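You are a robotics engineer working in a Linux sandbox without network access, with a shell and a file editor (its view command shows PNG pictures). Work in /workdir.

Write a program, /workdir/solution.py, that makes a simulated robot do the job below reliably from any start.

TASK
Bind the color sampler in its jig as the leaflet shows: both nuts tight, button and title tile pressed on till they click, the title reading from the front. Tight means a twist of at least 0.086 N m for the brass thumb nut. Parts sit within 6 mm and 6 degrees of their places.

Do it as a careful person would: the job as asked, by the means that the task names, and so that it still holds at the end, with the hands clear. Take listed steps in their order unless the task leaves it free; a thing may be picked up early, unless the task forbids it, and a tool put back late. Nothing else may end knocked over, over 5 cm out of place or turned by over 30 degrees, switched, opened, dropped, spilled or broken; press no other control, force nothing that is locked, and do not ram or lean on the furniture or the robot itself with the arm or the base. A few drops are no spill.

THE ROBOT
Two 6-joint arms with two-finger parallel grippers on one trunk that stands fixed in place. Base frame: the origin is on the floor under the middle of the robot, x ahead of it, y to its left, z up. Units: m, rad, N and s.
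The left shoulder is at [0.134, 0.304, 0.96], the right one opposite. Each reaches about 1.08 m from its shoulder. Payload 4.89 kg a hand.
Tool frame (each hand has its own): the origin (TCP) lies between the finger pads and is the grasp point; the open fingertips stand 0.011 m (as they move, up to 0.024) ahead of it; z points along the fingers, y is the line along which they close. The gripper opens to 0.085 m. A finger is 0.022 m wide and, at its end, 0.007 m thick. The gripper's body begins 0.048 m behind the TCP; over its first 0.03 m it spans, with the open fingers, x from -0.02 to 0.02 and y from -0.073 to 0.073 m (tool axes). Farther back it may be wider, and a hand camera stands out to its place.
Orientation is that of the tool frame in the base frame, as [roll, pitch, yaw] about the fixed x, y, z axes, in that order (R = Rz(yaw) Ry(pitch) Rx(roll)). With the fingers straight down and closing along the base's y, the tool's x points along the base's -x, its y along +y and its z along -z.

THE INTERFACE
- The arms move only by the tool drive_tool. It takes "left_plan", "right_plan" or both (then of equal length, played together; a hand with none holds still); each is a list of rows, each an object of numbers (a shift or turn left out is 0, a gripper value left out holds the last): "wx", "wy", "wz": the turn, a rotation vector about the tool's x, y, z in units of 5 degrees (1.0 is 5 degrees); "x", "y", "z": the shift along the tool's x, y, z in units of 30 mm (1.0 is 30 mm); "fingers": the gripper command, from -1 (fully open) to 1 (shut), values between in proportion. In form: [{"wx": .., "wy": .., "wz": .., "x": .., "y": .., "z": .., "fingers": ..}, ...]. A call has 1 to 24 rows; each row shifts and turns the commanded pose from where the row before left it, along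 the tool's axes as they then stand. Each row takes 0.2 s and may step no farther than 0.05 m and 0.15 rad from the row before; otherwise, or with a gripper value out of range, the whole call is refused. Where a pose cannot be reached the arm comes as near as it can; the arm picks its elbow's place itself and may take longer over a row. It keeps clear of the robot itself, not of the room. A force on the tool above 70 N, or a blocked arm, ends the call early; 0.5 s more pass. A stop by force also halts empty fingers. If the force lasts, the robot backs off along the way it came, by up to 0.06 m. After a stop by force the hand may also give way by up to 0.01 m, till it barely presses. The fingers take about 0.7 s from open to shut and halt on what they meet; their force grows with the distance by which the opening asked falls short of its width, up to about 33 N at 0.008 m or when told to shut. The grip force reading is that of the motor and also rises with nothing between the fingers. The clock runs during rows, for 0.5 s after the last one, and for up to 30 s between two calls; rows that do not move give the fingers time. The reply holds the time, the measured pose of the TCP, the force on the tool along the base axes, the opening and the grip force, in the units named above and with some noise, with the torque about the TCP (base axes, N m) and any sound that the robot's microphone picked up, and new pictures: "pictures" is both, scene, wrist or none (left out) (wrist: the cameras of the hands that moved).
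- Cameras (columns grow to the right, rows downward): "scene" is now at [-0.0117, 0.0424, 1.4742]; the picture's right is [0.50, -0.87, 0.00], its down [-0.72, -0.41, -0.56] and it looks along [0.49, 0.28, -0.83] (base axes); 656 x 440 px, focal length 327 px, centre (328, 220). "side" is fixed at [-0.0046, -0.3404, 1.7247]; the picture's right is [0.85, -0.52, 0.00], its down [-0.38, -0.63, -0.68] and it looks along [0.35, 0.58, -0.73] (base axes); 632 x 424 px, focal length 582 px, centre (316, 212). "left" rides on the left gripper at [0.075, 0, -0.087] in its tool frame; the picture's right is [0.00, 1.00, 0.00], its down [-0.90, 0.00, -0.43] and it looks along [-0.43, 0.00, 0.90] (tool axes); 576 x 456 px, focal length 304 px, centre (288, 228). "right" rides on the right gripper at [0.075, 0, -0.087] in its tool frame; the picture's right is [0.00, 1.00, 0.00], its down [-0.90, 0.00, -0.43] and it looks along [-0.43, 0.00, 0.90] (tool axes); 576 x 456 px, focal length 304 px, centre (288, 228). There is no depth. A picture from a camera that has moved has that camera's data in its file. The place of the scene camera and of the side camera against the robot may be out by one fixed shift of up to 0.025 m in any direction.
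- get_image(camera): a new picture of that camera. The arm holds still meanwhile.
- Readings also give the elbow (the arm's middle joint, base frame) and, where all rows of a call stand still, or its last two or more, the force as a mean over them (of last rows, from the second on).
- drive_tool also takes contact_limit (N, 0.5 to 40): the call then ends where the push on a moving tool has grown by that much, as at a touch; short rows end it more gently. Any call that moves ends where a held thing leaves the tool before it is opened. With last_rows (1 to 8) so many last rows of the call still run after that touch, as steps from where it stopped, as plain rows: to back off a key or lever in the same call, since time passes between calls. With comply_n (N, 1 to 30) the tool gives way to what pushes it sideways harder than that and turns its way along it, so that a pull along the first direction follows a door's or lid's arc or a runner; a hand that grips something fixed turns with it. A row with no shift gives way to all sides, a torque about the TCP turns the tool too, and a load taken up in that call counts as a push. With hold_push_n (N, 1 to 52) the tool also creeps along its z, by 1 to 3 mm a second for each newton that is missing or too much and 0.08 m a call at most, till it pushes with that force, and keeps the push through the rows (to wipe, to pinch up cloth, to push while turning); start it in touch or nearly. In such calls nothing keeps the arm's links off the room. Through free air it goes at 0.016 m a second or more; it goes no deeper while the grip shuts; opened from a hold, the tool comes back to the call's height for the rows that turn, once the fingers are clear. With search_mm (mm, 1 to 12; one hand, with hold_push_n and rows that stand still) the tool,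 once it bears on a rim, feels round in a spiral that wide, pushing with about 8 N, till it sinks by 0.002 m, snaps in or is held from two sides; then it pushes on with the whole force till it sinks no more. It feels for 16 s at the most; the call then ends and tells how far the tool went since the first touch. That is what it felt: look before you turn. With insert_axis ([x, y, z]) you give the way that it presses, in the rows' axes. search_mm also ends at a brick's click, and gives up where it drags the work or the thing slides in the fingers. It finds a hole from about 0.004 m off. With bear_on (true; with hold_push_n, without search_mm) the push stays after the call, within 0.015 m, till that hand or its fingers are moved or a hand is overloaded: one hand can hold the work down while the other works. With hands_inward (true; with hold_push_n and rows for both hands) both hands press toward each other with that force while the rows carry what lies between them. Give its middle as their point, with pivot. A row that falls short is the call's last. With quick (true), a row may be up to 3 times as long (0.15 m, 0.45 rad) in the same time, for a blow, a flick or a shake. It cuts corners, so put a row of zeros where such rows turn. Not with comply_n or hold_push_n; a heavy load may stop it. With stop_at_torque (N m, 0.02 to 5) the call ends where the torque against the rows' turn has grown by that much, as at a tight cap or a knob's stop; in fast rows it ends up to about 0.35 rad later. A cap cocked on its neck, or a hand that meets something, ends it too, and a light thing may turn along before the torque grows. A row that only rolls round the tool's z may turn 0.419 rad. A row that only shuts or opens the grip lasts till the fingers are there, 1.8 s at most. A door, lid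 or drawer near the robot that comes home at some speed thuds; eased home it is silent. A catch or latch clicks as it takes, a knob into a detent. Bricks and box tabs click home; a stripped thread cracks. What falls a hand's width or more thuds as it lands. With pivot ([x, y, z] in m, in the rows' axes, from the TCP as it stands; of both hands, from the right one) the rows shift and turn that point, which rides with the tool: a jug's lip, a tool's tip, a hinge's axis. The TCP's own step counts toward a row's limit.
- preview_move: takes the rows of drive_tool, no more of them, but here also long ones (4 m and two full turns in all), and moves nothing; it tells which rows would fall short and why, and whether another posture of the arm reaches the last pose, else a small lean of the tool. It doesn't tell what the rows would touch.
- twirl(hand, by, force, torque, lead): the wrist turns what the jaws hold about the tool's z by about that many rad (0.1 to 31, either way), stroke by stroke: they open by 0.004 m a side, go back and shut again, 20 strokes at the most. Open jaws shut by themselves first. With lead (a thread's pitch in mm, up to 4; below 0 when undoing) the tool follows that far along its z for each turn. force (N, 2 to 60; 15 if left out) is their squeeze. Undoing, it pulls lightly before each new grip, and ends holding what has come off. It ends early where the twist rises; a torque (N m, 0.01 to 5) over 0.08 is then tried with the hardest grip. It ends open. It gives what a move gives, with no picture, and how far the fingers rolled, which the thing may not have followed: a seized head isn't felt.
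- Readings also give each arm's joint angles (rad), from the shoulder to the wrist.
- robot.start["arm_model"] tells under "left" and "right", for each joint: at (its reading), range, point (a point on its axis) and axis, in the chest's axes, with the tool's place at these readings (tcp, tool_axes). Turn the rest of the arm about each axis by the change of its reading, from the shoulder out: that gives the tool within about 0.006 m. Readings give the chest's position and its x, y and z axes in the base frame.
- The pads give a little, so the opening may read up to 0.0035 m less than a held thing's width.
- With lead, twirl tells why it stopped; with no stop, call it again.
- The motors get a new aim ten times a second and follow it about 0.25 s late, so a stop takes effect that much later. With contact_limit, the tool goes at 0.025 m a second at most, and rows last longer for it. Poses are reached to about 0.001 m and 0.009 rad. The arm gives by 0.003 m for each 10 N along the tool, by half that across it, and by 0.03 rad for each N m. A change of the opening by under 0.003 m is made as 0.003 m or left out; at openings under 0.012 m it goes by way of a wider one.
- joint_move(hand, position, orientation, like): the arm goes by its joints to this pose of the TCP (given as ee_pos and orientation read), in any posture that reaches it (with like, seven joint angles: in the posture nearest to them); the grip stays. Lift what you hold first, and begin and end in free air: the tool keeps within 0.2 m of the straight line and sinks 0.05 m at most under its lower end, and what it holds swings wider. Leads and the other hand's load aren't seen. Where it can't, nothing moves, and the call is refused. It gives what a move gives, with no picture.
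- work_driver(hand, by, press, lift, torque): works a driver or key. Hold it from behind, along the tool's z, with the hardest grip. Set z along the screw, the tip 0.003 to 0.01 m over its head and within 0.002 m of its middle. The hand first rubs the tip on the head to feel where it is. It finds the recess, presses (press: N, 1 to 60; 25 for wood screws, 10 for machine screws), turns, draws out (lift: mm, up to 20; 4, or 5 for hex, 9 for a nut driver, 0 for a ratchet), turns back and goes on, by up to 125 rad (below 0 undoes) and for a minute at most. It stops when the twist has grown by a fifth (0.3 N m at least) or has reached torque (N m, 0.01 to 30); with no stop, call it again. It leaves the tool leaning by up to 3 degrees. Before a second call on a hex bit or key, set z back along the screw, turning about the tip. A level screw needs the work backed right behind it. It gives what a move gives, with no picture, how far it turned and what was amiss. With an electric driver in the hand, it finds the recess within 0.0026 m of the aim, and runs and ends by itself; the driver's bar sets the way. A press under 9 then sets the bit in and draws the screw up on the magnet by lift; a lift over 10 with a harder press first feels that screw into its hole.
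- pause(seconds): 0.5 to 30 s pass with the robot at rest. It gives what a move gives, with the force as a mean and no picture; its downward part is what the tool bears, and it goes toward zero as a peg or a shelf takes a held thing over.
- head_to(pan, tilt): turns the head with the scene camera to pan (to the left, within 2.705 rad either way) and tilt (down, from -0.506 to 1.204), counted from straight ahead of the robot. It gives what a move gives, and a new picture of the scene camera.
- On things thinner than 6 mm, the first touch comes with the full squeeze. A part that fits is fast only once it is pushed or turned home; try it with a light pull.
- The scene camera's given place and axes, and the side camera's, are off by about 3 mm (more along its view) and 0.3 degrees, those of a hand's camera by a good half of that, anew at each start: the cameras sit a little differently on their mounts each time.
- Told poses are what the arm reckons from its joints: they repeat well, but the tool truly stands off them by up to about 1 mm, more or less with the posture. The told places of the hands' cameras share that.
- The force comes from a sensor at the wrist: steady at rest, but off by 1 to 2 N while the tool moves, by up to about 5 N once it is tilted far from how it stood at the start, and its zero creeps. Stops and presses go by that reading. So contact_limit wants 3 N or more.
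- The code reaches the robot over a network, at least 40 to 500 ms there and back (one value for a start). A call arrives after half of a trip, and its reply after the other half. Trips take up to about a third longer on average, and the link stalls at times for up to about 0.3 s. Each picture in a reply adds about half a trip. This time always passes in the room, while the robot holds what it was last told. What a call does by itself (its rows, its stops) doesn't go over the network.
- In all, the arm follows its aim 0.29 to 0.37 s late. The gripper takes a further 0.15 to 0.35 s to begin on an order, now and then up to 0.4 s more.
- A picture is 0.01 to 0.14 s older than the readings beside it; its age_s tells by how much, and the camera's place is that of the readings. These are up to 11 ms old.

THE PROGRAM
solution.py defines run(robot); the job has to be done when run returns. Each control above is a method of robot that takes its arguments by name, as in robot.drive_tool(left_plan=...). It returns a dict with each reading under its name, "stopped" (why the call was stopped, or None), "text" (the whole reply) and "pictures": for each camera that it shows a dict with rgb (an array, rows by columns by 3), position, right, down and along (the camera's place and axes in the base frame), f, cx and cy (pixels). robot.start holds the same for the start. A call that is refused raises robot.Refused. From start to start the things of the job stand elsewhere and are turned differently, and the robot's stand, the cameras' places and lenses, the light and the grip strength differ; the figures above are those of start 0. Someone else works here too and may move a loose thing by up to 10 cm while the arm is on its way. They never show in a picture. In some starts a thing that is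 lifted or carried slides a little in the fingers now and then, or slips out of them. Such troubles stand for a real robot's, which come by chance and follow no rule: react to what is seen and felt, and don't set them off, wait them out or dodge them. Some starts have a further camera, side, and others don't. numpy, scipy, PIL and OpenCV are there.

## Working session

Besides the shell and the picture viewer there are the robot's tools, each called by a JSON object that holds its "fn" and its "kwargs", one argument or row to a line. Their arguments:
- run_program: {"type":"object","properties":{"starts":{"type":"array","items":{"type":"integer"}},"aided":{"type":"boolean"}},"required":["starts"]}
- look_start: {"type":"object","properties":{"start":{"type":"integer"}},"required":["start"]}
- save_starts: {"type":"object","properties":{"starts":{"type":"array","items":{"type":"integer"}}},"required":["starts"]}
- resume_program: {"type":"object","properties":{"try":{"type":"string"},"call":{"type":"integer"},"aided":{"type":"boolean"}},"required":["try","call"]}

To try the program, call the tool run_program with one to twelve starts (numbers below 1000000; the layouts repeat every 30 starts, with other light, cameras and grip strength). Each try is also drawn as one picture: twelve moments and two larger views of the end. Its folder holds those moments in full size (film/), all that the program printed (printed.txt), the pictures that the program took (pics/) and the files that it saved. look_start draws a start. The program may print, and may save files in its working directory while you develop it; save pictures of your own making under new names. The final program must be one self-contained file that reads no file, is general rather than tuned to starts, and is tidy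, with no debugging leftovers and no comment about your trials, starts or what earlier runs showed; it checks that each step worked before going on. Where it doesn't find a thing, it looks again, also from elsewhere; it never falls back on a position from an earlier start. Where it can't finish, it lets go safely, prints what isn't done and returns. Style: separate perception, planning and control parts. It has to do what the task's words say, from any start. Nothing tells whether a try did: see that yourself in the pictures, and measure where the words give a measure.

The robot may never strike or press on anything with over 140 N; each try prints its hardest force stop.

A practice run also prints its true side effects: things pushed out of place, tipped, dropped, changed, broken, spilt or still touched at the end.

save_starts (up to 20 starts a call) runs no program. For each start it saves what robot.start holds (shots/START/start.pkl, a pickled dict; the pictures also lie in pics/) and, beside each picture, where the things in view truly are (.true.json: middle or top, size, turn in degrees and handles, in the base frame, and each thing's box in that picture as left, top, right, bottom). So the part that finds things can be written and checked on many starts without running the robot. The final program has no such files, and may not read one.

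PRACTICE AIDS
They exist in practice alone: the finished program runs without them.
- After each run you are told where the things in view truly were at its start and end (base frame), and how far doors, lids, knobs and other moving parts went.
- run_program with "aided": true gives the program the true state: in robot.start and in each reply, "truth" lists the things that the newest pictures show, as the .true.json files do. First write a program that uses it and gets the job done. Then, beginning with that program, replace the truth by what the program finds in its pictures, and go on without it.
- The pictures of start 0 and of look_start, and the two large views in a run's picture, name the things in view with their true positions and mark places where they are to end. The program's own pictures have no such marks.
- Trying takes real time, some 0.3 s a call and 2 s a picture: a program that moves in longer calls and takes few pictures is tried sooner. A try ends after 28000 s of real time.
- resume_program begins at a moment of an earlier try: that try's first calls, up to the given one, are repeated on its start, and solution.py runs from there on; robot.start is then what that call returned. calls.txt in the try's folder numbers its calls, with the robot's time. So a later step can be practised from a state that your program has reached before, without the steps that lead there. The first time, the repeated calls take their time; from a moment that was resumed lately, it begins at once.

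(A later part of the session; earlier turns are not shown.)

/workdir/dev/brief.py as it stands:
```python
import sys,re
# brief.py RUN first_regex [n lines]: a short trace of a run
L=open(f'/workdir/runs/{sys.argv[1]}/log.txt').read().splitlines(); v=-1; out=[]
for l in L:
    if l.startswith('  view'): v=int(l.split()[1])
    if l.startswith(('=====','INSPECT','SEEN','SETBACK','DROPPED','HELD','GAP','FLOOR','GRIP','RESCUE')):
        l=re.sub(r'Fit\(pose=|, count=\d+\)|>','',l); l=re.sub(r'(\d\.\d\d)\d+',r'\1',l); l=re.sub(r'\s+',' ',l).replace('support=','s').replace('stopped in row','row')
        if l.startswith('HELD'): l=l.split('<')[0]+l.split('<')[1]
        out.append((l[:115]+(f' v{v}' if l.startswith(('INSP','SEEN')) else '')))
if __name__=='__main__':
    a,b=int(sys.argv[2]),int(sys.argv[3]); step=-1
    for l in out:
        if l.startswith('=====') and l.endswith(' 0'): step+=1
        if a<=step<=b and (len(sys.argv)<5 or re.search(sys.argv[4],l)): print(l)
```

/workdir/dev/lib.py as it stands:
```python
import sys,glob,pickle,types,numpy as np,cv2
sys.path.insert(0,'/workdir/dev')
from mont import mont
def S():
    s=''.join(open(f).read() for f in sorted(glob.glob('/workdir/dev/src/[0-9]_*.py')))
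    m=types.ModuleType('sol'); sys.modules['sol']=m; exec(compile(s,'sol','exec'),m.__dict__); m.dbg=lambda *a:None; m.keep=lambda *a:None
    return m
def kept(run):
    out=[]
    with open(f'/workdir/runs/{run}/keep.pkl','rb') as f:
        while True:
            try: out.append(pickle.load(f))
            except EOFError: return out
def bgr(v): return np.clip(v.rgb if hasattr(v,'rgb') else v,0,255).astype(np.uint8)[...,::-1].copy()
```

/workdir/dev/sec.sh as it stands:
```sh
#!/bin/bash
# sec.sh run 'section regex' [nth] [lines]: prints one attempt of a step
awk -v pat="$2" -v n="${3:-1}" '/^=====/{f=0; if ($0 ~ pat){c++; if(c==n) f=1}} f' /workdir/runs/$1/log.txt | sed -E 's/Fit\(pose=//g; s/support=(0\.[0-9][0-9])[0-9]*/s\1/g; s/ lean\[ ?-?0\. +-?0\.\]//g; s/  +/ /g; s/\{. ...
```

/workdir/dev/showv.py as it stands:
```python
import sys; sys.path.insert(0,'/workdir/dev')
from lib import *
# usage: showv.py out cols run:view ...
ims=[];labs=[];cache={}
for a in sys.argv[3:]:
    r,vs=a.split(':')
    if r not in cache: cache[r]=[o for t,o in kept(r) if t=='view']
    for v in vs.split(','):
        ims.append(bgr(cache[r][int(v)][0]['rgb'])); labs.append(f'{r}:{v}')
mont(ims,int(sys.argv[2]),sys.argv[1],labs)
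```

{"fn": "run_program", "kwargs": {
  "starts": [119,120,121,126,127,137],
  "aided": true
}}

```text
start 119: the program ran to its end; ended at 2452 s after 1068 calls; force stops 0; side effects: none; picture: runs/026_start119/film.png
truly, at the start (base frame, m): blue painted leaf middle [0.447, 0.583, 0.757], turned -89.0 degrees; cream spacer strip middle [0.36, 0.425, 0.755], turned -90.0 degrees; green painted leaf middle [0.338, 0.039, 0.757], turned -85.0 degrees; cream spacer strip middle [0.356, 0.365, 0.755], turned -88.0 degrees; yellow painted leaf middle [0.346, 0.619, 0.757], turned -105.0 degrees; cream spacer strip middle [0.368, 0.322, 0.755], turned -90.0 degrees; orange painted leaf middle [0.439, 0.02, 0.757], turned -99.0 degrees; cream spacer strip middle [0.362, 0.267, 0.755], turned -89.0 degrees; red painted leaf middle [0.543, 0.608, 0.757], turned -87.0 degrees; cream spacer strip middle [0.36, 0.205, 0.755], turned -90.0 degrees; black front cover middle [0.545, 0.03, 0.758], turned -90.0 degrees; brass thumb nut middle [0.556, 0.403, 0.745], turned 61.0 degrees; brass thumb nut middle [0.539, 0.497, 0.745], turned -99.0 degrees; title tile middle [0.457, 0.153, 0.744], turned -93.0 degrees; teal button middle [0.517, 0.18, 0.745], turned -62.0 degrees; black sample album middle [0.535, -0.373, 1.088], turned -90.0 degrees
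truly, at the end (base frame, m): blue painted leaf middle [0.488, 0.315, 0.756], turned -91.0 degrees; cream spacer strip middle [0.49, 0.383, 0.781], turned 90.0 degrees; green painted leaf middle [0.49, 0.315, 0.762], turned -90.0 degrees; cream spacer strip middle [0.49, 0.382, 0.769], turned -89.0 degrees; yellow painted leaf middle [0.49, 0.315, 0.768], turned -90.0 degrees; cream spacer strip middle [0.49, 0.383, 0.757], turned 89.0 degrees; orange painted leaf middle [0.49, 0.314, 0.774], turned -89.0 degrees; cream spacer strip middle [0.49, 0.383, 0.763], turned -88.0 degrees; red painted leaf middle [0.49, 0.315, 0.78], turned -90.0 degrees; cream spacer strip middle [0.49, 0.382, 0.775], turned -89.0 degrees; black front cover middle [0.49, 0.315, 0.787], turned -90.0 degrees; brass thumb nut middle [0.471, 0.383, 0.792], turned -46.0 degrees; brass thumb nut middle [0.509, 0.383, 0.792], turned 180.0 degrees; title tile middle [0.49, 0.315, 0.791], turned -90.0 degrees; teal button middle [0.49, 0.257, 0.792], turned -65.0 degrees; black sample album middle [0.535, -0.373, 1.088], turned -90.0 degrees
Trying to stack the blue leaf: the blue leaf slipped out of the fingers.
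Trying to stack the spacer: the spacer slipped out of the fingers.
Trying to stack the green leaf: the green leaf slipped out of the fingers.
Trying to stack the spacer: the spacer slipped out of the fingers.
Trying to stack the yellow leaf: the yellow leaf slipped out of the fingers.
Trying to stack the spacer: the spacer slipped out of the fingers.
Trying to stack the orange leaf: the orange leaf slipped out of the fingers.
Trying to stack the spacer: the spacer slipped out of the fingers.
Trying to stack the red leaf: the red leaf slipped out of the fingers.
Trying to stack the red leaf: the fingers missed the red leaf.
Trying to stack the spacer: the spacer slipped out of the fingers.
Trying to stack the front cover: the front cover slipped out of the fingers.
Trying to screw on the first nut: the fingers missed the nut.
Trying to screw on the second nut: the nut slipped out of the fingers.
Trying to press on the button: the button slipped out of the fingers.
Trying to press on the title tile: the title tile slipped out of the fingers.
Trying to press on the title tile: the title tile slipped out of the fingers.
The sampler is bound.

start 120: the program ran to its end; ended at 2401 s after 1113 calls; force stops 0; side effects: none; picture: runs/026_start120/film.png
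truly, at the start (base frame, m): blue painted leaf middle [0.458, 0.635, 0.757], turned -84.0 degrees; cream spacer strip middle [0.36, 0.475, 0.755], turned -90.0 degrees; green painted leaf middle [0.367, 0.099, 0.757], turned -98.0 degrees; cream spacer strip middle [0.365, 0.428, 0.755], turned -96.0 degrees; yellow painted leaf middle [0.342, 0.669, 0.757], turned -95.0 degrees; cream spacer strip middle [0.359, 0.38, 0.755], turned -101.0 degrees; orange painted leaf middle [0.46, 0.072, 0.757], turned -89.0 degrees; cream spacer strip middle [0.355, 0.328, 0.755], turned -90.0 degrees; red painted leaf middle [0.546, 0.636, 0.757], turned -87.0 degrees; cream spacer strip middle [0.36, 0.244, 0.755], turned -95.0 degrees; black front cover middle [0.545, 0.08, 0.758], turned -90.0 degrees; brass thumb nut middle [0.551, 0.414, 0.745], turned -12.0 degrees; brass thumb nut middle [0.468, 0.484, 0.745], turned -88.0 degrees; title tile middle [0.444, 0.224, 0.744], turned -106.0 degrees; teal button middle [0.563, 0.269, 0.745], turned -103.0 degrees; black sample album middle [0.535, -0.323, 1.088], turned -90.0 degrees
truly, at the end (base frame, m): blue painted leaf middle [0.49, 0.365, 0.756], turned -90.0 degrees; cream spacer strip middle [0.341, 0.475, 0.754], turned -90.0 degrees; green painted leaf middle [0.49, 0.365, 0.762], turned -91.0 degrees; cream spacer strip middle [0.491, 0.433, 0.763], turned -91.0 degrees; yellow painted leaf middle [0.491, 0.365, 0.768], turned -90.0 degrees; cream spacer strip middle [0.49, 0.433, 0.757], turned -90.0 degrees; orange painted leaf middle [0.491, 0.365, 0.774], turned -90.0 degrees; cream spacer strip middle [0.49, 0.433, 0.769], turned -90.0 degrees; red painted leaf middle [0.491, 0.366, 0.78], turned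 -90.0 degrees; cream spacer strip middle [0.49, 0.433, 0.775], turned -90.0 degrees; black front cover middle [0.545, 0.08, 0.758], turned -90.0 degrees; brass thumb nut middle [0.551, 0.414, 0.745], turned -12.0 degrees; brass thumb nut middle [0.468, 0.484, 0.745], turned -88.0 degrees; title tile middle [0.444, 0.224, 0.744], turned -106.0 degrees; teal button middle [0.563, 0.269, 0.745], turned -103.0 degrees; black sample album middle [0.535, -0.323, 1.088], turned -90.0 degrees
Trying to stack the blue leaf: the blue leaf slipped out of the fingers.
Trying to stack the spacer: the spacer slipped out of the fingers.
Trying to stack the green leaf: the green leaf slipped out of the fingers.
Trying to stack the green leaf: the green leaf could not be laid flat.
Trying to stack the green leaf: the fingers missed the green leaf.
Trying to stack the green leaf: the green leaf could not be laid flat.
Trying to stack the spacer: the spacer slipped out of the fingers.
Trying to stack the yellow leaf: the yellow leaf slipped out of the fingers.
Trying to stack the yellow leaf: the fingers missed the yellow leaf.
Trying to stack the yellow leaf: the fingers missed the yellow leaf.
Trying to stack the spacer: the spacer slipped out of the fingers.
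Trying to stack the orange leaf: the orange leaf slipped out of the fingers.
Trying to stack the spacer: the spacer slipped out of the fingers.
Trying to stack the red leaf: the red leaf slipped out of the fingers.
Trying to stack the spacer: the arm fell short (out of reach).
Trying to stack the spacer: the arm fell short (out of reach).
Trying to stack the spacer: the arm fell short (out of reach).
Trying to stack the spacer: the arm fell short (out of reach).
Trying to stack the spacer: the arm fell short (out of reach).
Trying to stack the spacer: the arm fell short (out of reach).
Trying to stack the spacer: the arm fell short (out of reach).
Trying to stack the spacer: the arm fell short (out of reach).
Not done: stack the spacer; stack the front cover; screw on the first nut; screw on the second nut; make sure of the first nut; press on the button; press on the title tile

start 121: the program ran to its end; ended at 2176 s after 1058 calls; force stops 0; side effects: none; picture: runs/026_start121/film.png
truly, at the start (base frame, m): blue painted leaf middle [0.458, 0.6, 0.757], turned -93.0 degrees; cream spacer strip middle [0.361, 0.438, 0.755], turned -86.0 degrees; green painted leaf middle [0.351, 0.039, 0.757], turned -94.0 degrees; cream spacer strip middle [0.361, 0.36, 0.755], turned -91.0 degrees; yellow painted leaf middle [0.356, 0.593, 0.757], turned -94.0 degrees; cream spacer strip middle [0.359, 0.316, 0.755], turned -88.0 degrees; orange painted leaf middle [0.451, 0.033, 0.757], turned -96.0 degrees; cream spacer strip middle [0.358, 0.26, 0.755], turned -94.0 degrees; red painted leaf middle [0.545, 0.6, 0.757], turned -90.0 degrees; cream spacer strip middle [0.357, 0.194, 0.755], turned -89.0 degrees; black front cover middle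 [0.545, 0.03, 0.758], turned -90.0 degrees; brass thumb nut middle [0.505, 0.433, 0.745], turned -86.0 degrees; brass thumb nut middle [0.422, 0.415, 0.745], turned -63.0 degrees; title tile middle [0.43, 0.156, 0.744], turned -84.0 degrees; teal button middle [0.424, 0.229, 0.745], turned -123.0 degrees; green sample album middle [0.539, -0.329, 1.122], turned -90.0 degrees
truly, at the end (base frame, m): blue painted leaf middle [0.489, 0.315, 0.756], turned -90.0 degrees; cream spacer strip middle [0.49, 0.383, 0.781], turned 90.0 degrees; green painted leaf middle [0.49, 0.315, 0.762], turned -90.0 degrees; cream spacer strip middle [0.49, 0.383, 0.757], turned -90.0 degrees; yellow painted leaf middle [0.49, 0.315, 0.768], turned -90.0 degrees; cream spacer strip middle [0.49, 0.383, 0.763], turned -90.0 degrees; orange painted leaf middle [0.49, 0.315, 0.774], turned -90.0 degrees; cream spacer strip middle [0.49, 0.383, 0.769], turned -90.0 degrees; red painted leaf middle [0.49, 0.315, 0.78], turned -90.0 degrees; cream spacer strip middle [0.49, 0.383, 0.775], turned -90.0 degrees; black front cover middle [0.49, 0.315, 0.787], turned -90.0 degrees; brass thumb nut middle [0.509, 0.432, 0.745], turned -66.0 degrees; brass thumb nut middle [0.471, 0.383, 0.792], turned -74.0 degrees; title tile middle [0.43, 0.155, 0.744], turned -85.0 degrees; teal button middle [0.424, 0.229, 0.745], turned -123.0 degrees; green sample album middle [0.539, -0.329, 1.122], turned -90.0 degrees
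Trying to stack the blue leaf: the blue leaf slipped out of the fingers.
Trying to stack the spacer: the spacer slipped out of the fingers.
Trying to stack the green leaf: the green leaf slipped out of the fingers.
Trying to stack the green leaf: the fingers missed the green leaf.
Trying to stack the spacer: the spacer slipped out of the fingers.
Trying to stack the yellow leaf: the yellow leaf slipped out of the fingers.
Trying to stack the spacer: the spacer slipped out of the fingers.
Trying to stack the orange leaf: the orange leaf slipped out of the fingers.
Trying to stack the spacer: the spacer slipped out of the fingers.
Trying to stack the red leaf: the red leaf slipped out of the fingers.
Trying to stack the spacer: the spacer slipped out of the fingers.
Trying to stack the spacer: the fingers missed the spacer.
Trying to stack the front cover: the front cover slipped out of the fingers.
Trying to screw on the first nut: the nut slipped out of the fingers.
Trying to screw on the second nut: the fingers missed the nut.
Trying to screw on the second nut: the fingers missed the nut.
Trying to screw on the second nut: the fingers missed the nut.
Trying to screw on the second nut: the fingers missed the nut.
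Trying to screw on the second nut: the fingers missed the nut.
Trying to screw on the second nut: the fingers missed the nut.
Trying to screw on the second nut: the fingers missed the nut.
Trying to screw on the second nut: the fingers missed the nut.
Not done: screw on the second nut; make sure of the first nut; press on the button; press on the title tile

start 126: the program ran to its end; ended at 420 s after 232 calls; force stops 0; side effects: none; picture: runs/026_start126/film.png
truly, at the start (base frame, m): blue painted leaf middle [0.465, 0.586, 0.757], turned -88.0 degrees; cream spacer strip middle [0.36, 0.425, 0.755], turned -90.0 degrees; green painted leaf middle [0.323, 0.043, 0.757], turned -91.0 degrees; cream spacer strip middle [0.356, 0.364, 0.755], turned -96.0 degrees; yellow painted leaf middle [0.362, 0.606, 0.757], turned -86.0 degrees; cream spacer strip middle [0.36, 0.315, 0.755], turned -90.0 degrees; orange painted leaf middle [0.45, 0.019, 0.757], turned -87.0 degrees; cream spacer strip middle [0.359, 0.247, 0.755], turned -86.0 degrees; red painted leaf middle [0.545, 0.6, 0.757], turned -90.0 degrees; cream spacer strip middle [0.363, 0.205, 0.755], turned -90.0 degrees; black front cover middle [0.545, 0.03, 0.758], turned -90.0 degrees; brass thumb nut middle [0.564, 0.366, 0.745], turned -57.0 degrees; brass thumb nut middle [0.491, 0.455, 0.745], turned -115.0 degrees; title tile middle [0.451, 0.156, 0.744], turned 133.0 degrees; teal button middle [0.522, 0.187, 0.745], turned -72.0 degrees; black sample album middle [0.535, -0.373, 1.088], turned -90.0 degrees
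truly, at the end (base frame, m): blue painted leaf middle [0.49, 0.315, 0.756], turned -90.0 degrees; cream spacer strip middle [0.36, 0.425, 0.755], turned -90.0 degrees; green painted leaf middle [0.323, 0.043, 0.757], turned -91.0 degrees; cream spacer strip middle [0.356, 0.364, 0.755], turned -96.0 degrees; yellow painted leaf middle [0.362, 0.606, 0.757], turned -86.0 degrees; cream spacer strip middle [0.476, 0.362, 0.757], turned 100.0 degrees; orange painted leaf middle [0.45, 0.019, 0.757], turned -87.0 degrees; cream spacer strip middle [0.359, 0.247, 0.755], turned -86.0 degrees; red painted leaf middle [0.545, 0.6, 0.757], turned -90.0 degrees; cream spacer strip middle [0.363, 0.205, 0.755], turned -90.0 degrees; black front cover middle [0.545, 0.03, 0.758], turned -90.0 degrees; brass thumb nut middle [0.564, 0.366, 0.745], turned -57.0 degrees; brass thumb nut middle [0.491, 0.455, 0.745], turned -115.0 degrees; title tile middle [0.451, 0.156, 0.744], turned 133.0 degrees; teal button middle [0.522, 0.187, 0.745], turned -72.0 degrees; black sample album middle [0.535, -0.373, 1.088], turned -90.0 degrees
Trying to stack the blue leaf: the blue leaf slipped out of the fingers.
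Trying to stack the spacer: the spacer slipped out of the fingers.
Trying to stack the spacer: the fingers missed the spacer.
Trying to stack the spacer: the arm fell short (stopped in row 7 (left hand): the force on the tool changed by as much as was asked; the commanded pose now lies on the row's line, as far along as the tool got).
Trying to stack the spacer: the arm fell short (stopped in row 7 (left hand): the force on the tool changed by as much as was asked; the commanded pose now lies on the row's line, as far along as the tool got).
Trying to stack the spacer: the arm fell short (stopped in row 7 (left hand): the force on the tool changed by as much as was asked; the commanded pose now lies on the row's line, as far along as the tool got).
Trying to stack the spacer: the fingers missed the spacer.
Trying to stack the spacer: the fingers missed the spacer.
Trying to stack the spacer: the fingers missed the spacer.
Not done: stack the spacer; stack the green leaf; stack the spacer; stack the yellow leaf; stack the spacer; stack the orange leaf; stack the spacer; stack the red leaf; stack the spacer; stack the front cover; screw on the first nut; screw on the second nut; make sure of the first nut; press on the button; press on the title tile

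start 127: the program ran to its end; ended at 3830 s after 1866 calls; force stops 0; side effects: none; picture: runs/026_start127/film.png
truly, at the start (base frame, m): blue painted leaf middle [0.483, 0.608, 0.757], turned -84.0 degrees; cream spacer strip middle [0.36, 0.425, 0.755], turned -90.0 degrees; green painted leaf middle [0.362, 0.015, 0.757], turned -78.0 degrees; cream spacer strip middle [0.36, 0.37, 0.755], turned -90.0 degrees; yellow painted leaf middle [0.341, 0.584, 0.757], turned -94.0 degrees; cream spacer strip middle [0.354, 0.323, 0.755], turned -87.0 degrees; orange painted leaf middle [0.465, 0.018, 0.757], turned -87.0 degrees; cream spacer strip middle [0.355, 0.257, 0.755], turned -89.0 degrees; red painted leaf middle [0.625, 0.589, 0.743], turned -96.0 degrees; cream spacer strip middle [0.36, 0.205, 0.755], turned -90.0 degrees; black front cover middle [0.545, 0.03, 0.758], turned -90.0 degrees; brass thumb nut middle [0.422, 0.484, 0.745], turned -17.0 degrees; brass thumb nut middle [0.548, 0.373, 0.745], turned -116.0 degrees; title tile middle [0.456, 0.163, 0.744], turned 1.0 degrees; teal button middle [0.529, 0.186, 0.745], turned -113.0 degrees; black sample album middle [0.535, -0.373, 1.088], turned -90.0 degrees
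truly, at the end (base frame, m): blue painted leaf middle [0.491, 0.314, 0.756], turned -89.0 degrees; cream spacer strip middle [0.491, 0.382, 0.775], turned -90.0 degrees; green painted leaf middle [0.491, 0.315, 0.762], turned -90.0 degrees; cream spacer strip middle [0.49, 0.383, 0.757], turned -90.0 degrees; yellow painted leaf middle [0.489, 0.315, 0.768], turned -91.0 degrees; cream spacer strip middle [0.49, 0.383, 0.781], turned -91.0 degrees; orange painted leaf middle [0.49, 0.314, 0.774], turned -90.0 degrees; cream spacer strip middle [0.49, 0.383, 0.763], turned -90.0 degrees; red painted leaf middle [0.49, 0.315, 0.78], turned -90.0 degrees; cream spacer strip middle [0.491, 0.383, 0.769], turned -91.0 degrees; black front cover middle [0.49, 0.314, 0.787], turned -91.0 degrees; brass thumb nut middle [0.471, 0.383, 0.792], turned -45.0 degrees; brass thumb nut middle [0.509, 0.383, 0.792], turned 128.0 degrees; title tile middle [0.49, 0.314, 0.791], turned -91.0 degrees; teal button middle [0.489, 0.257, 0.792], turned -115.0 degrees; black sample album middle [0.535, -0.373, 1.088], turned -90.0 degrees
Trying to stack the blue leaf: the blue leaf slipped out of the fingers.
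Trying to stack the blue leaf: no blue leaf was found.
Trying to stack the blue leaf: no blue leaf was found.
Trying to stack the blue leaf: no blue leaf was found.
Trying to stack the blue leaf: no blue leaf was found.
Trying to stack the blue leaf: no blue leaf was found.
Trying to stack the blue leaf: no blue leaf was found.
Trying to stack the spacer: the spacer slipped out of the fingers.
Trying to stack the green leaf: the green leaf slipped out of the fingers.
Trying to stack the green leaf: the fingers missed the green leaf.
Trying to stack the green leaf: the fingers missed the green leaf.
Trying to stack the green leaf: the fingers missed the green leaf.
Trying to stack the green leaf: the green leaf slipped out of the fingers.
Trying to stack the spacer: the spacer slipped out of the fingers.
Trying to stack the yellow leaf: the yellow leaf slipped out of the fingers.
Trying to stack the spacer: the spacer slipped out of the fingers.
Trying to stack the orange leaf: the orange leaf slipped out of the fingers.
Trying to stack the orange leaf: the fingers missed the orange leaf.
Trying to stack the spacer: the spacer slipped out of the fingers.
Trying to stack the red leaf: the red leaf is no longer where it was.
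Trying to stack the spacer: the spacer slipped out of the fingers.
Trying to stack the front cover: the front cover slipped out of the fingers.
Trying to screw on the first nut: the fingers missed the nut.
Trying to screw on the second nut: the fingers missed the nut.
Trying to screw on the second nut: the fingers missed the nut.
Trying to press on the button: the button slipped out of the fingers.
Trying to press on the button: the fingers missed the button.
Trying to press on the button: the button is no longer where it was.
Trying to press on the button: the button has not clicked into its place.
Trying to press on the title tile: the title tile slipped out of the fingers.
Trying to press on the title tile: the fingers missed the title tile.
The sampler is bound.

start 137: the program ran to its end; ended at 2869 s after 1306 calls; force stops 0; side effects: none; picture: runs/026_start137/film.png
truly, at the start (base frame, m): blue painted leaf middle [0.463, 0.553, 0.757], turned -90.0 degrees; cream spacer strip middle [0.355, 0.376, 0.755], turned -94.0 degrees; green painted leaf middle [0.323, 0.0, 0.756], turned -90.0 degrees; cream spacer strip middle [0.361, 0.314, 0.755], turned -101.0 degrees; yellow painted leaf middle [0.337, 0.563, 0.757], turned -79.0 degrees; cream spacer strip middle [0.36, 0.265, 0.755], turned -90.0 degrees; orange painted leaf middle [0.444, -0.031, 0.757], turned -103.0 degrees; cream spacer strip middle [0.356, 0.203, 0.755], turned -90.0 degrees; red painted leaf middle [0.559, 0.56, 0.757], turned -89.0 degrees; cream spacer strip middle [0.36, 0.155, 0.755], turned -90.0 degrees; black front cover middle [0.545, -0.02, 0.758], turned -90.0 degrees; brass thumb nut middle [0.411, 0.445, 0.745], turned -146.0 degrees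; brass thumb nut middle [0.565, 0.372, 0.745], turned -86.0 degrees; title tile middle [0.441, 0.123, 0.744], turned -90.0 degrees; teal button middle [0.547, 0.102, 0.745], turned -101.0 degrees; black sample album middle [0.527, -0.303, 1.083], turned -90.0 degrees
truly, at the end (base frame, m): blue painted leaf middle [0.49, 0.265, 0.756], turned -90.0 degrees; cream spacer strip middle [0.491, 0.333, 0.775], turned -90.0 degrees; green painted leaf middle [0.49, 0.265, 0.762], turned -90.0 degrees; cream spacer strip middle [0.491, 0.333, 0.763], turned -90.0 degrees; yellow painted leaf middle [0.491, 0.265, 0.768], turned -90.0 degrees; cream spacer strip middle [0.49, 0.333, 0.757], turned -90.0 degrees; orange painted leaf middle [0.49, 0.265, 0.774], turned -90.0 degrees; cream spacer strip middle [0.49, 0.333, 0.769], turned -90.0 degrees; red painted leaf middle [0.491, 0.265, 0.78], turned -90.0 degrees; cream spacer strip middle [0.49, 0.333, 0.781], turned -90.0 degrees; black front cover middle [0.493, 0.237, 0.787], turned -88.0 degrees; brass thumb nut middle [0.472, 0.395, 0.747], turned -177.0 degrees; brass thumb nut middle [0.471, 0.333, 0.792], turned 159.0 degrees; title tile middle [0.441, 0.123, 0.744], turned -90.0 degrees; teal button middle [0.547, 0.102, 0.745], turned -101.0 degrees; black sample album middle [0.527, -0.303, 1.083], turned -90.0 degrees
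Trying to stack the blue leaf: the blue leaf slipped out of the fingers.
Trying to stack the spacer: the spacer slipped out of the fingers.
Trying to stack the green leaf: the fingertips met nothing.
Trying to stack the green leaf: the fingers missed the green leaf.
Trying to stack the green leaf: the fingers missed the green leaf.
Trying to stack the spacer: the spacer slipped out of the fingers.
Trying to stack the yellow leaf: the yellow leaf slipped out of the fingers.
Trying to stack the spacer: the spacer slipped out of the fingers.
Trying to stack the orange leaf: the orange leaf slipped out of the fingers.
Trying to stack the orange leaf: the fingertips met nothing.
Trying to stack the spacer: the spacer slipped out of the fingers.
Trying to stack the red leaf: the red leaf slipped out of the fingers.
Trying to stack the spacer: the spacer slipped out of the fingers.
Trying to stack the front cover: the front cover slipped out of the fingers.
Trying to stack the front cover: the fingertips met nothing.
Trying to screw on the first nut: the nut slipped out of the fingers.
Trying to screw on the second nut: no nut was found.
Trying to screw on the second nut: no nut was found.
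Trying to screw on the second nut: no nut was found.
Trying to screw on the second nut: no nut was found.
Trying to screw on the second nut: no nut was found.
Trying to screw on the second nut: no nut was found.
Trying to screw on the second nut: no nut was found.
Trying to screw on the second nut: no nut was found.
Not done: screw on the second nut; make sure of the first nut; press on the button; press on the title tile
```

```bash
cd /workdir; python3 dev/brief.py 026_start137 11 12 | head -30; echo; python3 dev/brief.py 026_start137 3 3 | head -30; echo; python3 dev/brief.py 026_start126 2 2 | head -24
```

```text
===== stack the front cover 0
INSPECT front cover 0.72 <[544.84 -19.09 756.61] h89.93 lean[ 0.1 -0.08], s0.87 True v232
HELD [-0.03 -0.68 14.18] h0.68 lean[0.09 0.4 ] 
DROPPED front cover <[489.47 266.4 836.86] h89.90 lean[-0.4 -0.09]
SETBACK stack the front cover the front cover slipped out of the fingers t 1759.5
===== stack the front cover 1
SEEN front cover <[489.49 266.2 789.9 ] h89.96 lean[-1.35 -1.06], s0.51 True off [-0.00 -0.07 5.04] v235
SETBACK stack the front cover the fingertips met nothing t 1780.0
===== stack the front cover 2
SEEN front cover <[489.83 266.77 786.74] h90.19 lean[-2.38 -3.03], s0.50 True off [0.33 0.49 1.88] v237
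===== screw on the first nut 0
INSPECT nut 0.97 <[410.42 446.15 750.86] h90.00 lean[0. 0.], s0.92 True v243
HELD [-0.04 -0.52 16.47] h0.59 lean[0.32 0.17] 
DROPPED nut <[470.52 334.4 836.86] h89.90 lean[-0.17 -0.32]
SETBACK screw on the first nut the nut slipped out of the fingers t 1843.0
===== screw on the first nut 1
SEEN nut <[470.87 335.38 802.33] h89.90 lean[0. 0.], s0.47 False off [0.26 1.07 4.58] v246
INSPECT nut 0.19 <[489.7 352.81 764.02] h90.00 lean[0. 0.], s0.55 True v248
INSPECT nut 0.33 <[522.43 314.23 712.48] h90.00 lean[0. 0.], s0.52 False v250
INSPECT nut 0.22 <[514.93 324.1 738.26] h90.00 lean[0. 0.], s0.46 False v252
INSPECT nut 0.85 <[467.12 398.39 772.12] h90.00 lean[0. 0.], s0.47 False v254
INSPECT nut 0.8 <[472.01 396.12 750.86] h90.00 lean[0. 0.], s0.44 False v256
INSPECT nut 0.84 <[469.45 394.68 757.21] h90.00 lean[0. 0.], s0.53 False v261
INSPECT nut 0.93 <[564.95 373.22 750.86] h90.00 lean[0. 0.], s0.93 True v263
HELD [-0.5 0.38 17.21] h120.40 lean[-0.44 0.11] 
GAP -1.57
SEEN nut <[471.04 334.2 797.17] h89.90 lean[0. 0.], s0.75 True off [ 0.43 -0.10 -0.57] v268

===== stack the green leaf 0
INSPECT green leaf 0.83 <[323.09 0.96 755.71] h89.91 lean[ 0.17 -28.45], s0.99 True v51
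GRIP [(11.8, [0, -3], 54), (8.7, [51, -3], 54), (9.0, [68, -3], 54)]
SETBACK stack the green leaf the fingertips met nothing t 387.1
===== stack the green leaf 1
SEEN green leaf <[489.05 266.62 759.22] h89.73 lean[-1.25 -1.09], s0.60 False off [-0.44 0.34 -1.64] v53
SEEN high green leaf <[489.23 266.92 754.78] h89.85 lean[-0. -0.09], s0.79 False True v55
INSPECT green leaf 0.9 <[290.34 -26.38 742.07] h93.30 lean[ 0.13 -0.49], s0.87 True v61
GRIP [(10.3, [0, 0], 58), (4.2, [68, 0], 58), (5.6, [51, 0], 58)]
SETBACK stack the green leaf the fingers missed the green leaf t 450.8
===== stack the green leaf 2
SEEN green leaf <[489.02 266.6 759.59] h89.68 lean[-1.09 -0.89], s0.60 False off [-0.47 0.32 -1.27] v64
SEEN high green leaf <[489.38 266.67 754.91] h89.89 lean[ 0.06 -0.04], s0.79 False True v66
INSPECT green leaf 0.88 <[289.71 -26.91 742.03] h92.15 lean[-0.05 -0.19], s0.94 True v75
GRIP [(10.1, [0, 0], 58), (5.9, [51, 0], 58), (8.6, [34, 0], 58)]
SETBACK stack the green leaf the fingers missed the green leaf t 527.3
===== stack the green leaf 3
SEEN green leaf <[489.2 266.88 758.38] h89.71 lean[-1.38 -3.42], s0.62 False off [-0.29 0.60 -2.47] v78
SEEN high green leaf <[489.07 266.81 755.04] h89.89 lean[ 0.19 -0.2 ], s0.79 False True v80
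INSPECT green leaf 0.89 <[287.7 -26.74 742.34] h92.44 lean[0.15 0.11], s0.95 True v89
GRIP [(8.7, [0, 0], 58), (6.7, [34, 0], 58), (9.4, [-68, 0], 58)]
HELD [-33.52 -0.69 17.77] h0.43 lean[0.21 0.4 ] 
INSPECT green leaf 0.99 <[462.62 552.62 756.32] h89.40 lean[0.35 0.47], s0.95 True v92
HELD [-0.27 -0.25 14.38] h0.10 lean[0.03 0.29] 
GAP -0.66
GAP -1.96
FLOOR 0.53
SEEN green leaf <[489.4 265.89 760.8 ] h89.86 lean[ 0.03 -0.44], s0.77 True off [-0.09 -0.38 -0.06] v97

===== stack the spacer 0
INSPECT spacer 0.9 <[361.52 315.03 757.18] h90.05 lean[ 3.11 -0.37], s0.93 True v29
HELD [ 0.21 0.35 13.87] h0.17 lean[-0.09 -0.11] 
DROPPED spacer <[491.55 382.88 837.38] h90.01 lean[0.11 0.09]
SETBACK stack the spacer the spacer slipped out of the fingers t 186.2
===== stack the spacer 1
SEEN spacer <[492.06 384.02 757.46] h89.94 lean[-0.03 0.47], s0.67 False off [ 0.54 0.90 -0.91] v32
SEEN high spacer <[491.92 384.19 757.71] h89.96 lean[1.11 0.9 ], s0.70 False True v34
INSPECT spacer 0.55 <[477.61 362.77 759.68] h100.34 lean[ 2.43 -0.33], s1.0 True v36
GRIP [(26.1, [0, 0], 58), (28.1, [0, 0], 23), (28.1, [0, 0], 24)]
SETBACK stack the spacer the fingers missed the spacer t 219.5
===== stack the spacer 2
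SEEN spacer <[492.05 384.01 757.78] h89.97 lean[-0.09 0.27], s0.70 False off [ 0.52 0.89 -0.59] v39
SEEN high spacer <[492.06 383.96 757.52] h89.92 lean[0.59 0.9 ], s0.69 False True v41
INSPECT spacer 0.93 <[477.63 362.63 759.31] h100.45 lean[ 2.35 -0.31], s0.97 True v43
GRIP [(32.4, [0, 0], 58), (28.4, [0, 0], 23), (28.4, [0, 0], 24)]
SETBACK stack the spacer the arm fell short (row 7 (left hand): the force on the tool changed by as much as was ask
===== stack the spacer 3
SEEN spacer <[491.95 383.79 756.77] h89.83 lean[0.3 0.48], s0.61 False off [ 0.42 0.67 -1.61] v45
SEEN high spacer <[492.03 384.03 757.35] h89.74 lean[3.93 1.84], s0.71 False True v47
INSPECT spacer 0.93 <[477.69 362.75 759.86] h100.36 lean[1.13 0.36], s0.97 True v49
GRIP [(32.0, [0, 0], 57), (28.2, [0, 10], 23), (28.2, [0, 10], 23)]
SETBACK stack the spacer the arm fell short (row 7 (left hand): the force on the tool changed by as much as was ask
===== stack the spacer 4
```

```bash
cd /workdir && python3 dev/brief.py 026_start121 12 13 | head -24; echo; python3 dev/brief.py 026_start120 10 10 | head -8;  echo; python3 dev/brief.py 026_start127 1 1 | head -14
```

```text
===== screw on the first nut 0
INSPECT nut 0.89 <[420.96 415.24 750.61] h90.00 lean[0. 0.], s0.80 True v232
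HELD [-0.36 -0.33 20.52] h14.57 lean[-0.26 -0.11] 
DROPPED nut <[470.09 383.24 838.13] h89.99 lean[0.11 0.26]
SETBACK screw on the first nut the nut slipped out of the fingers t 1579.3
===== screw on the first nut 1
SEEN nut <[470.26 383.34 802.32] h89.99 lean[0. 0.], s0.82 True off [0.26 0.41 6.25] v235
SEEN nut <[470.29 383.04 797.72] h89.99 lean[0. 0.], s0.71 True off [0.29 0.11 1.64] v237
===== screw on the second nut 0
INSPECT nut 0.87 <[506.87 432.1 750.61] h90.00 lean[0. 0.], s0.85 True v242
SETBACK screw on the second nut the fingers missed the nut t 1827.0
===== screw on the second nut 1
SEEN nut <[508.15 383.65 794.6 ] h89.99 lean[0. 0.], s0.18 False off [ 0.15 0.73 -1.46] v245
INSPECT nut 0.88 <[506.71 432.06 750.61] h90.00 lean[0. 0.], s0.88 True v251
SETBACK screw on the second nut the fingers missed the nut t 1876.6
===== screw on the second nut 2
SEEN nut <[507.89 383.6 797.85] h89.99 lean[0. 0.], s0.16 False off [-0.09 0.68 1.78] v254
INSPECT nut 0.91 <[507.37 432.07 750.61] h90.00 lean[0. 0.], s0.73 True v259
SETBACK screw on the second nut the fingers missed the nut t 1925.8
===== screw on the second nut 3
SEEN nut <[507.99 383.74 798.1 ] h89.99 lean[0. 0.], s0.15 False off [-0.00 0.82 2.03 ] v262
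INSPECT nut 0.87 <[507.76 431.92 750.61] h90.00 lean[0. 0.], s0.86 True v268
SETBACK screw on the second nut the fingers missed the nut t 1973.8
===== screw on the second nut 4

===== stack the spacer 0
INSPECT spacer 0.59 <[340.33 474.97 753.96] h89.62 lean[ 0.3 -24.85], s1.0 True v265
GRIP [(6.9, [0, -3], 55), (2.7, [0, 17], 23), (2.7, [0, 17], 23)]
SETBACK stack the spacer the arm fell short (out of reach) t 1996.4
===== stack the spacer 1
SEEN spacer <[490.15 433.37 778.47] h90.20 lean[-0.89 0.44], s0.60 False off [ 0.79 0.45 -3.27] v267
SEEN high spacer <[490.12 433.66 779.28] h90.59 lean[-9.99 -1.13], s0.61 False True v269
INSPECT spacer 0.63 <[340.29 474.8 754.14] h89.78 lean[ 0.69 -24.89], s0.99 True v274

===== stack the blue leaf 0
INSPECT blue leaf 0.96 <[483.21 607.42 756.23] h96.15 lean[ 0.24 -0.45], s0.97 True v10
HELD [ 0.47 0.6 13.48] h-0.08 lean[-0.03 -0. ] 
DROPPED blue leaf <[488.86 362.81 837.01] h91.08 lean[-0. 0.03]
SETBACK stack the blue leaf the blue leaf slipped out of the fingers t 76.2
===== stack the blue leaf 1
SEEN blue leaf <[489.72 315.02 755.05] h90.13 lean[1.23 0.11], s0.46 False off [-0.35 0.56 0.08] v13
SEEN high blue leaf <[487.52 365.19 789.88] h89.91 lean[26.08 -0.5 ], s0.96 True False v15
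INSPECT blue leaf 0.64 <[488.01 364.86 789.95] h90.11 lean[25.8 0.1], s0.95 True v28
SETBACK stack the blue leaf no blue leaf was found t 168.5
===== stack the blue leaf 2
SEEN blue leaf <[489.71 315.18 754.49] h90.15 lean[ 1.06 -0.05], s0.42 False off [-0.36 0.72 -0.47] v39
SEEN high blue leaf <[487.56 364.39 789.4 ] h89.86 lean[25.81 -0.62], s0.93 True False v41
INSPECT blue leaf 0.64 <[487.89 364.74 789.96] h90.11 lean[25.74 0.05], s0.92 True v47
```

```bash
cd /workdir && python3 dev/showv.py dev/o.png 3 026_start137:234,235,236,50,51,52 026_start121:241,242,243 026_start127:14,15,16; W=170 bash dev/sec.sh 026_start137 'green leaf 0' | tail -14;  W=170 bash dev/sec.sh 026_start121 'second nut 0' | tail -16
```

```text
GRIP [(11.8, [0, -3], 54), (8.7, [51, -3], 54), (9.0, [68, -3], 54)]
 drive n5 <[378.86 -8.1 836.75] h78.00> 
 t377.3 <[378.76 -8.1 836.75] h78.21 lean[-0.13 -0.07]> F [-0.5, -0.1, -0.3] [0.0, -0.07, 0.02] w 0.0 22.9 
 drive n6 <[338.77 0.95 836.86] h89.91> 
 t379.4 <[338.66 1. 836.95] h89.67 lean[-0.12 -0.09]> F [0.3, -0.2, -0.4] [0.04, 0.04, 0.01] w 0.0 22.6 
 drive n13 <[338.77 0.95 800.81] h89.91> {c8}
 t382.8 <[338.36 1.2 801.05] h89.67 lean[-0.12 -0.09]> F [0.3, -0.1, -0.3] [0.01, 0.02, 0.02] w 0.0 22.9 
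 drive n17 <[338.36 1.2 776.01] h89.91> {c3}
 t387.1 <[338.76 0.7 776.05] h89.67 lean[-0.12 -0.09]> F [0.1, 0.1, 1.4] [0.0, -0.05, 0.02] w 0.0 22.8 
SETBACK stack the green leaf the fingertips met nothing t 387.1
 drive n5 <[338.76 0.7 776.05] h89.91> 
 t389.3 <[338.66 0.7 776.15] h90.07 lean[-0.11 -0.09]> F [-0.5, 0.4, 0.0] [-0.05, -0.08, 0.02] w 0.02 0.1 
 drive n9 <[338.66 0.7 840. ] h89.91> 
 t391.9 <[338.26 1.3 839.15] h90.07 lean[-0.11 -0.09]> F [-0.1, -0.2, -0.9] [0.02, -0.03, 0.02] w 0.02 0.0 
 drive n7 <[506.69 432.21 783.3 ] h89.99> 
 t1815.8 <[506.5 432.13 783.3 ] h90.24 lean[-0.11 0.09]> F [-0.6, -0.4, -0.2] [0.0, -0.1, 0.0] w 0.026 0.1 
 miss [ 0.1881 0.0831 -0. ]
 drive n11 <[506.5 432.13 767.81] h89.99> {c4}
 t1818.3 <[506.7 432.03 772.6 ] h90.24 lean[-0.11 0.09]> F [-0.3, -1.1, 0.2] [0.07, -0.06, 0.01] w 0.026 0.1 row 10 (left hand): touch
 drive n5 <[506.7 432.03 772.6 ] h89.99> 
 t1820.6 <[506.8 432.03 773. ] h90.24 lean[-0.11 0.03]> F [0.1, -0.7, 1.4] [0.02, -0.09, 0.01] w 0.0184 0.3 
 drive n7 <[506.8 432.03 767.81] h89.99> {c4}
 t1822.0 <[506.7 432.03 773. ] h90.24 lean[-0.11 0.09]> F [-0.5, -0.2, 0.1] [-0.02, -0.08, 0.01] w 0.018 0.0 row 4 (left hand): touch
 drive n5 <[506.7 432.03 773. ] h89.99> 
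 t1824.5 <[506.6 432.23 774.7 ] h90.24 lean[-0.11 0.03]> F [-1.2, -0.6, 5.0] [0.01, -0.04, 0.01] w 0.0 21.6 
 drive n5 <[506.6 432.23 774.7 ] h89.99> 
 t1827.0 <[506.5 432.13 774.7 ] h90.24 lean[-0.11 0.09]> F [-0.4, -0.3, 0.0] [-0.02, -0.07, 0.01] w 0.026 0.1 
SETBACK screw on the second nut the fingers missed the nut t 1827.0
 drive n9 <[506.5 432.13 840. ] h89.99> 
 t1829.5 <[506.4 431.93 838.6 ] h90.24 lean[-0.11 0.09]> F [1.0, -0.6, -0.6] [0.03, 0.13, -0.01] w 0.026 0.1 
```

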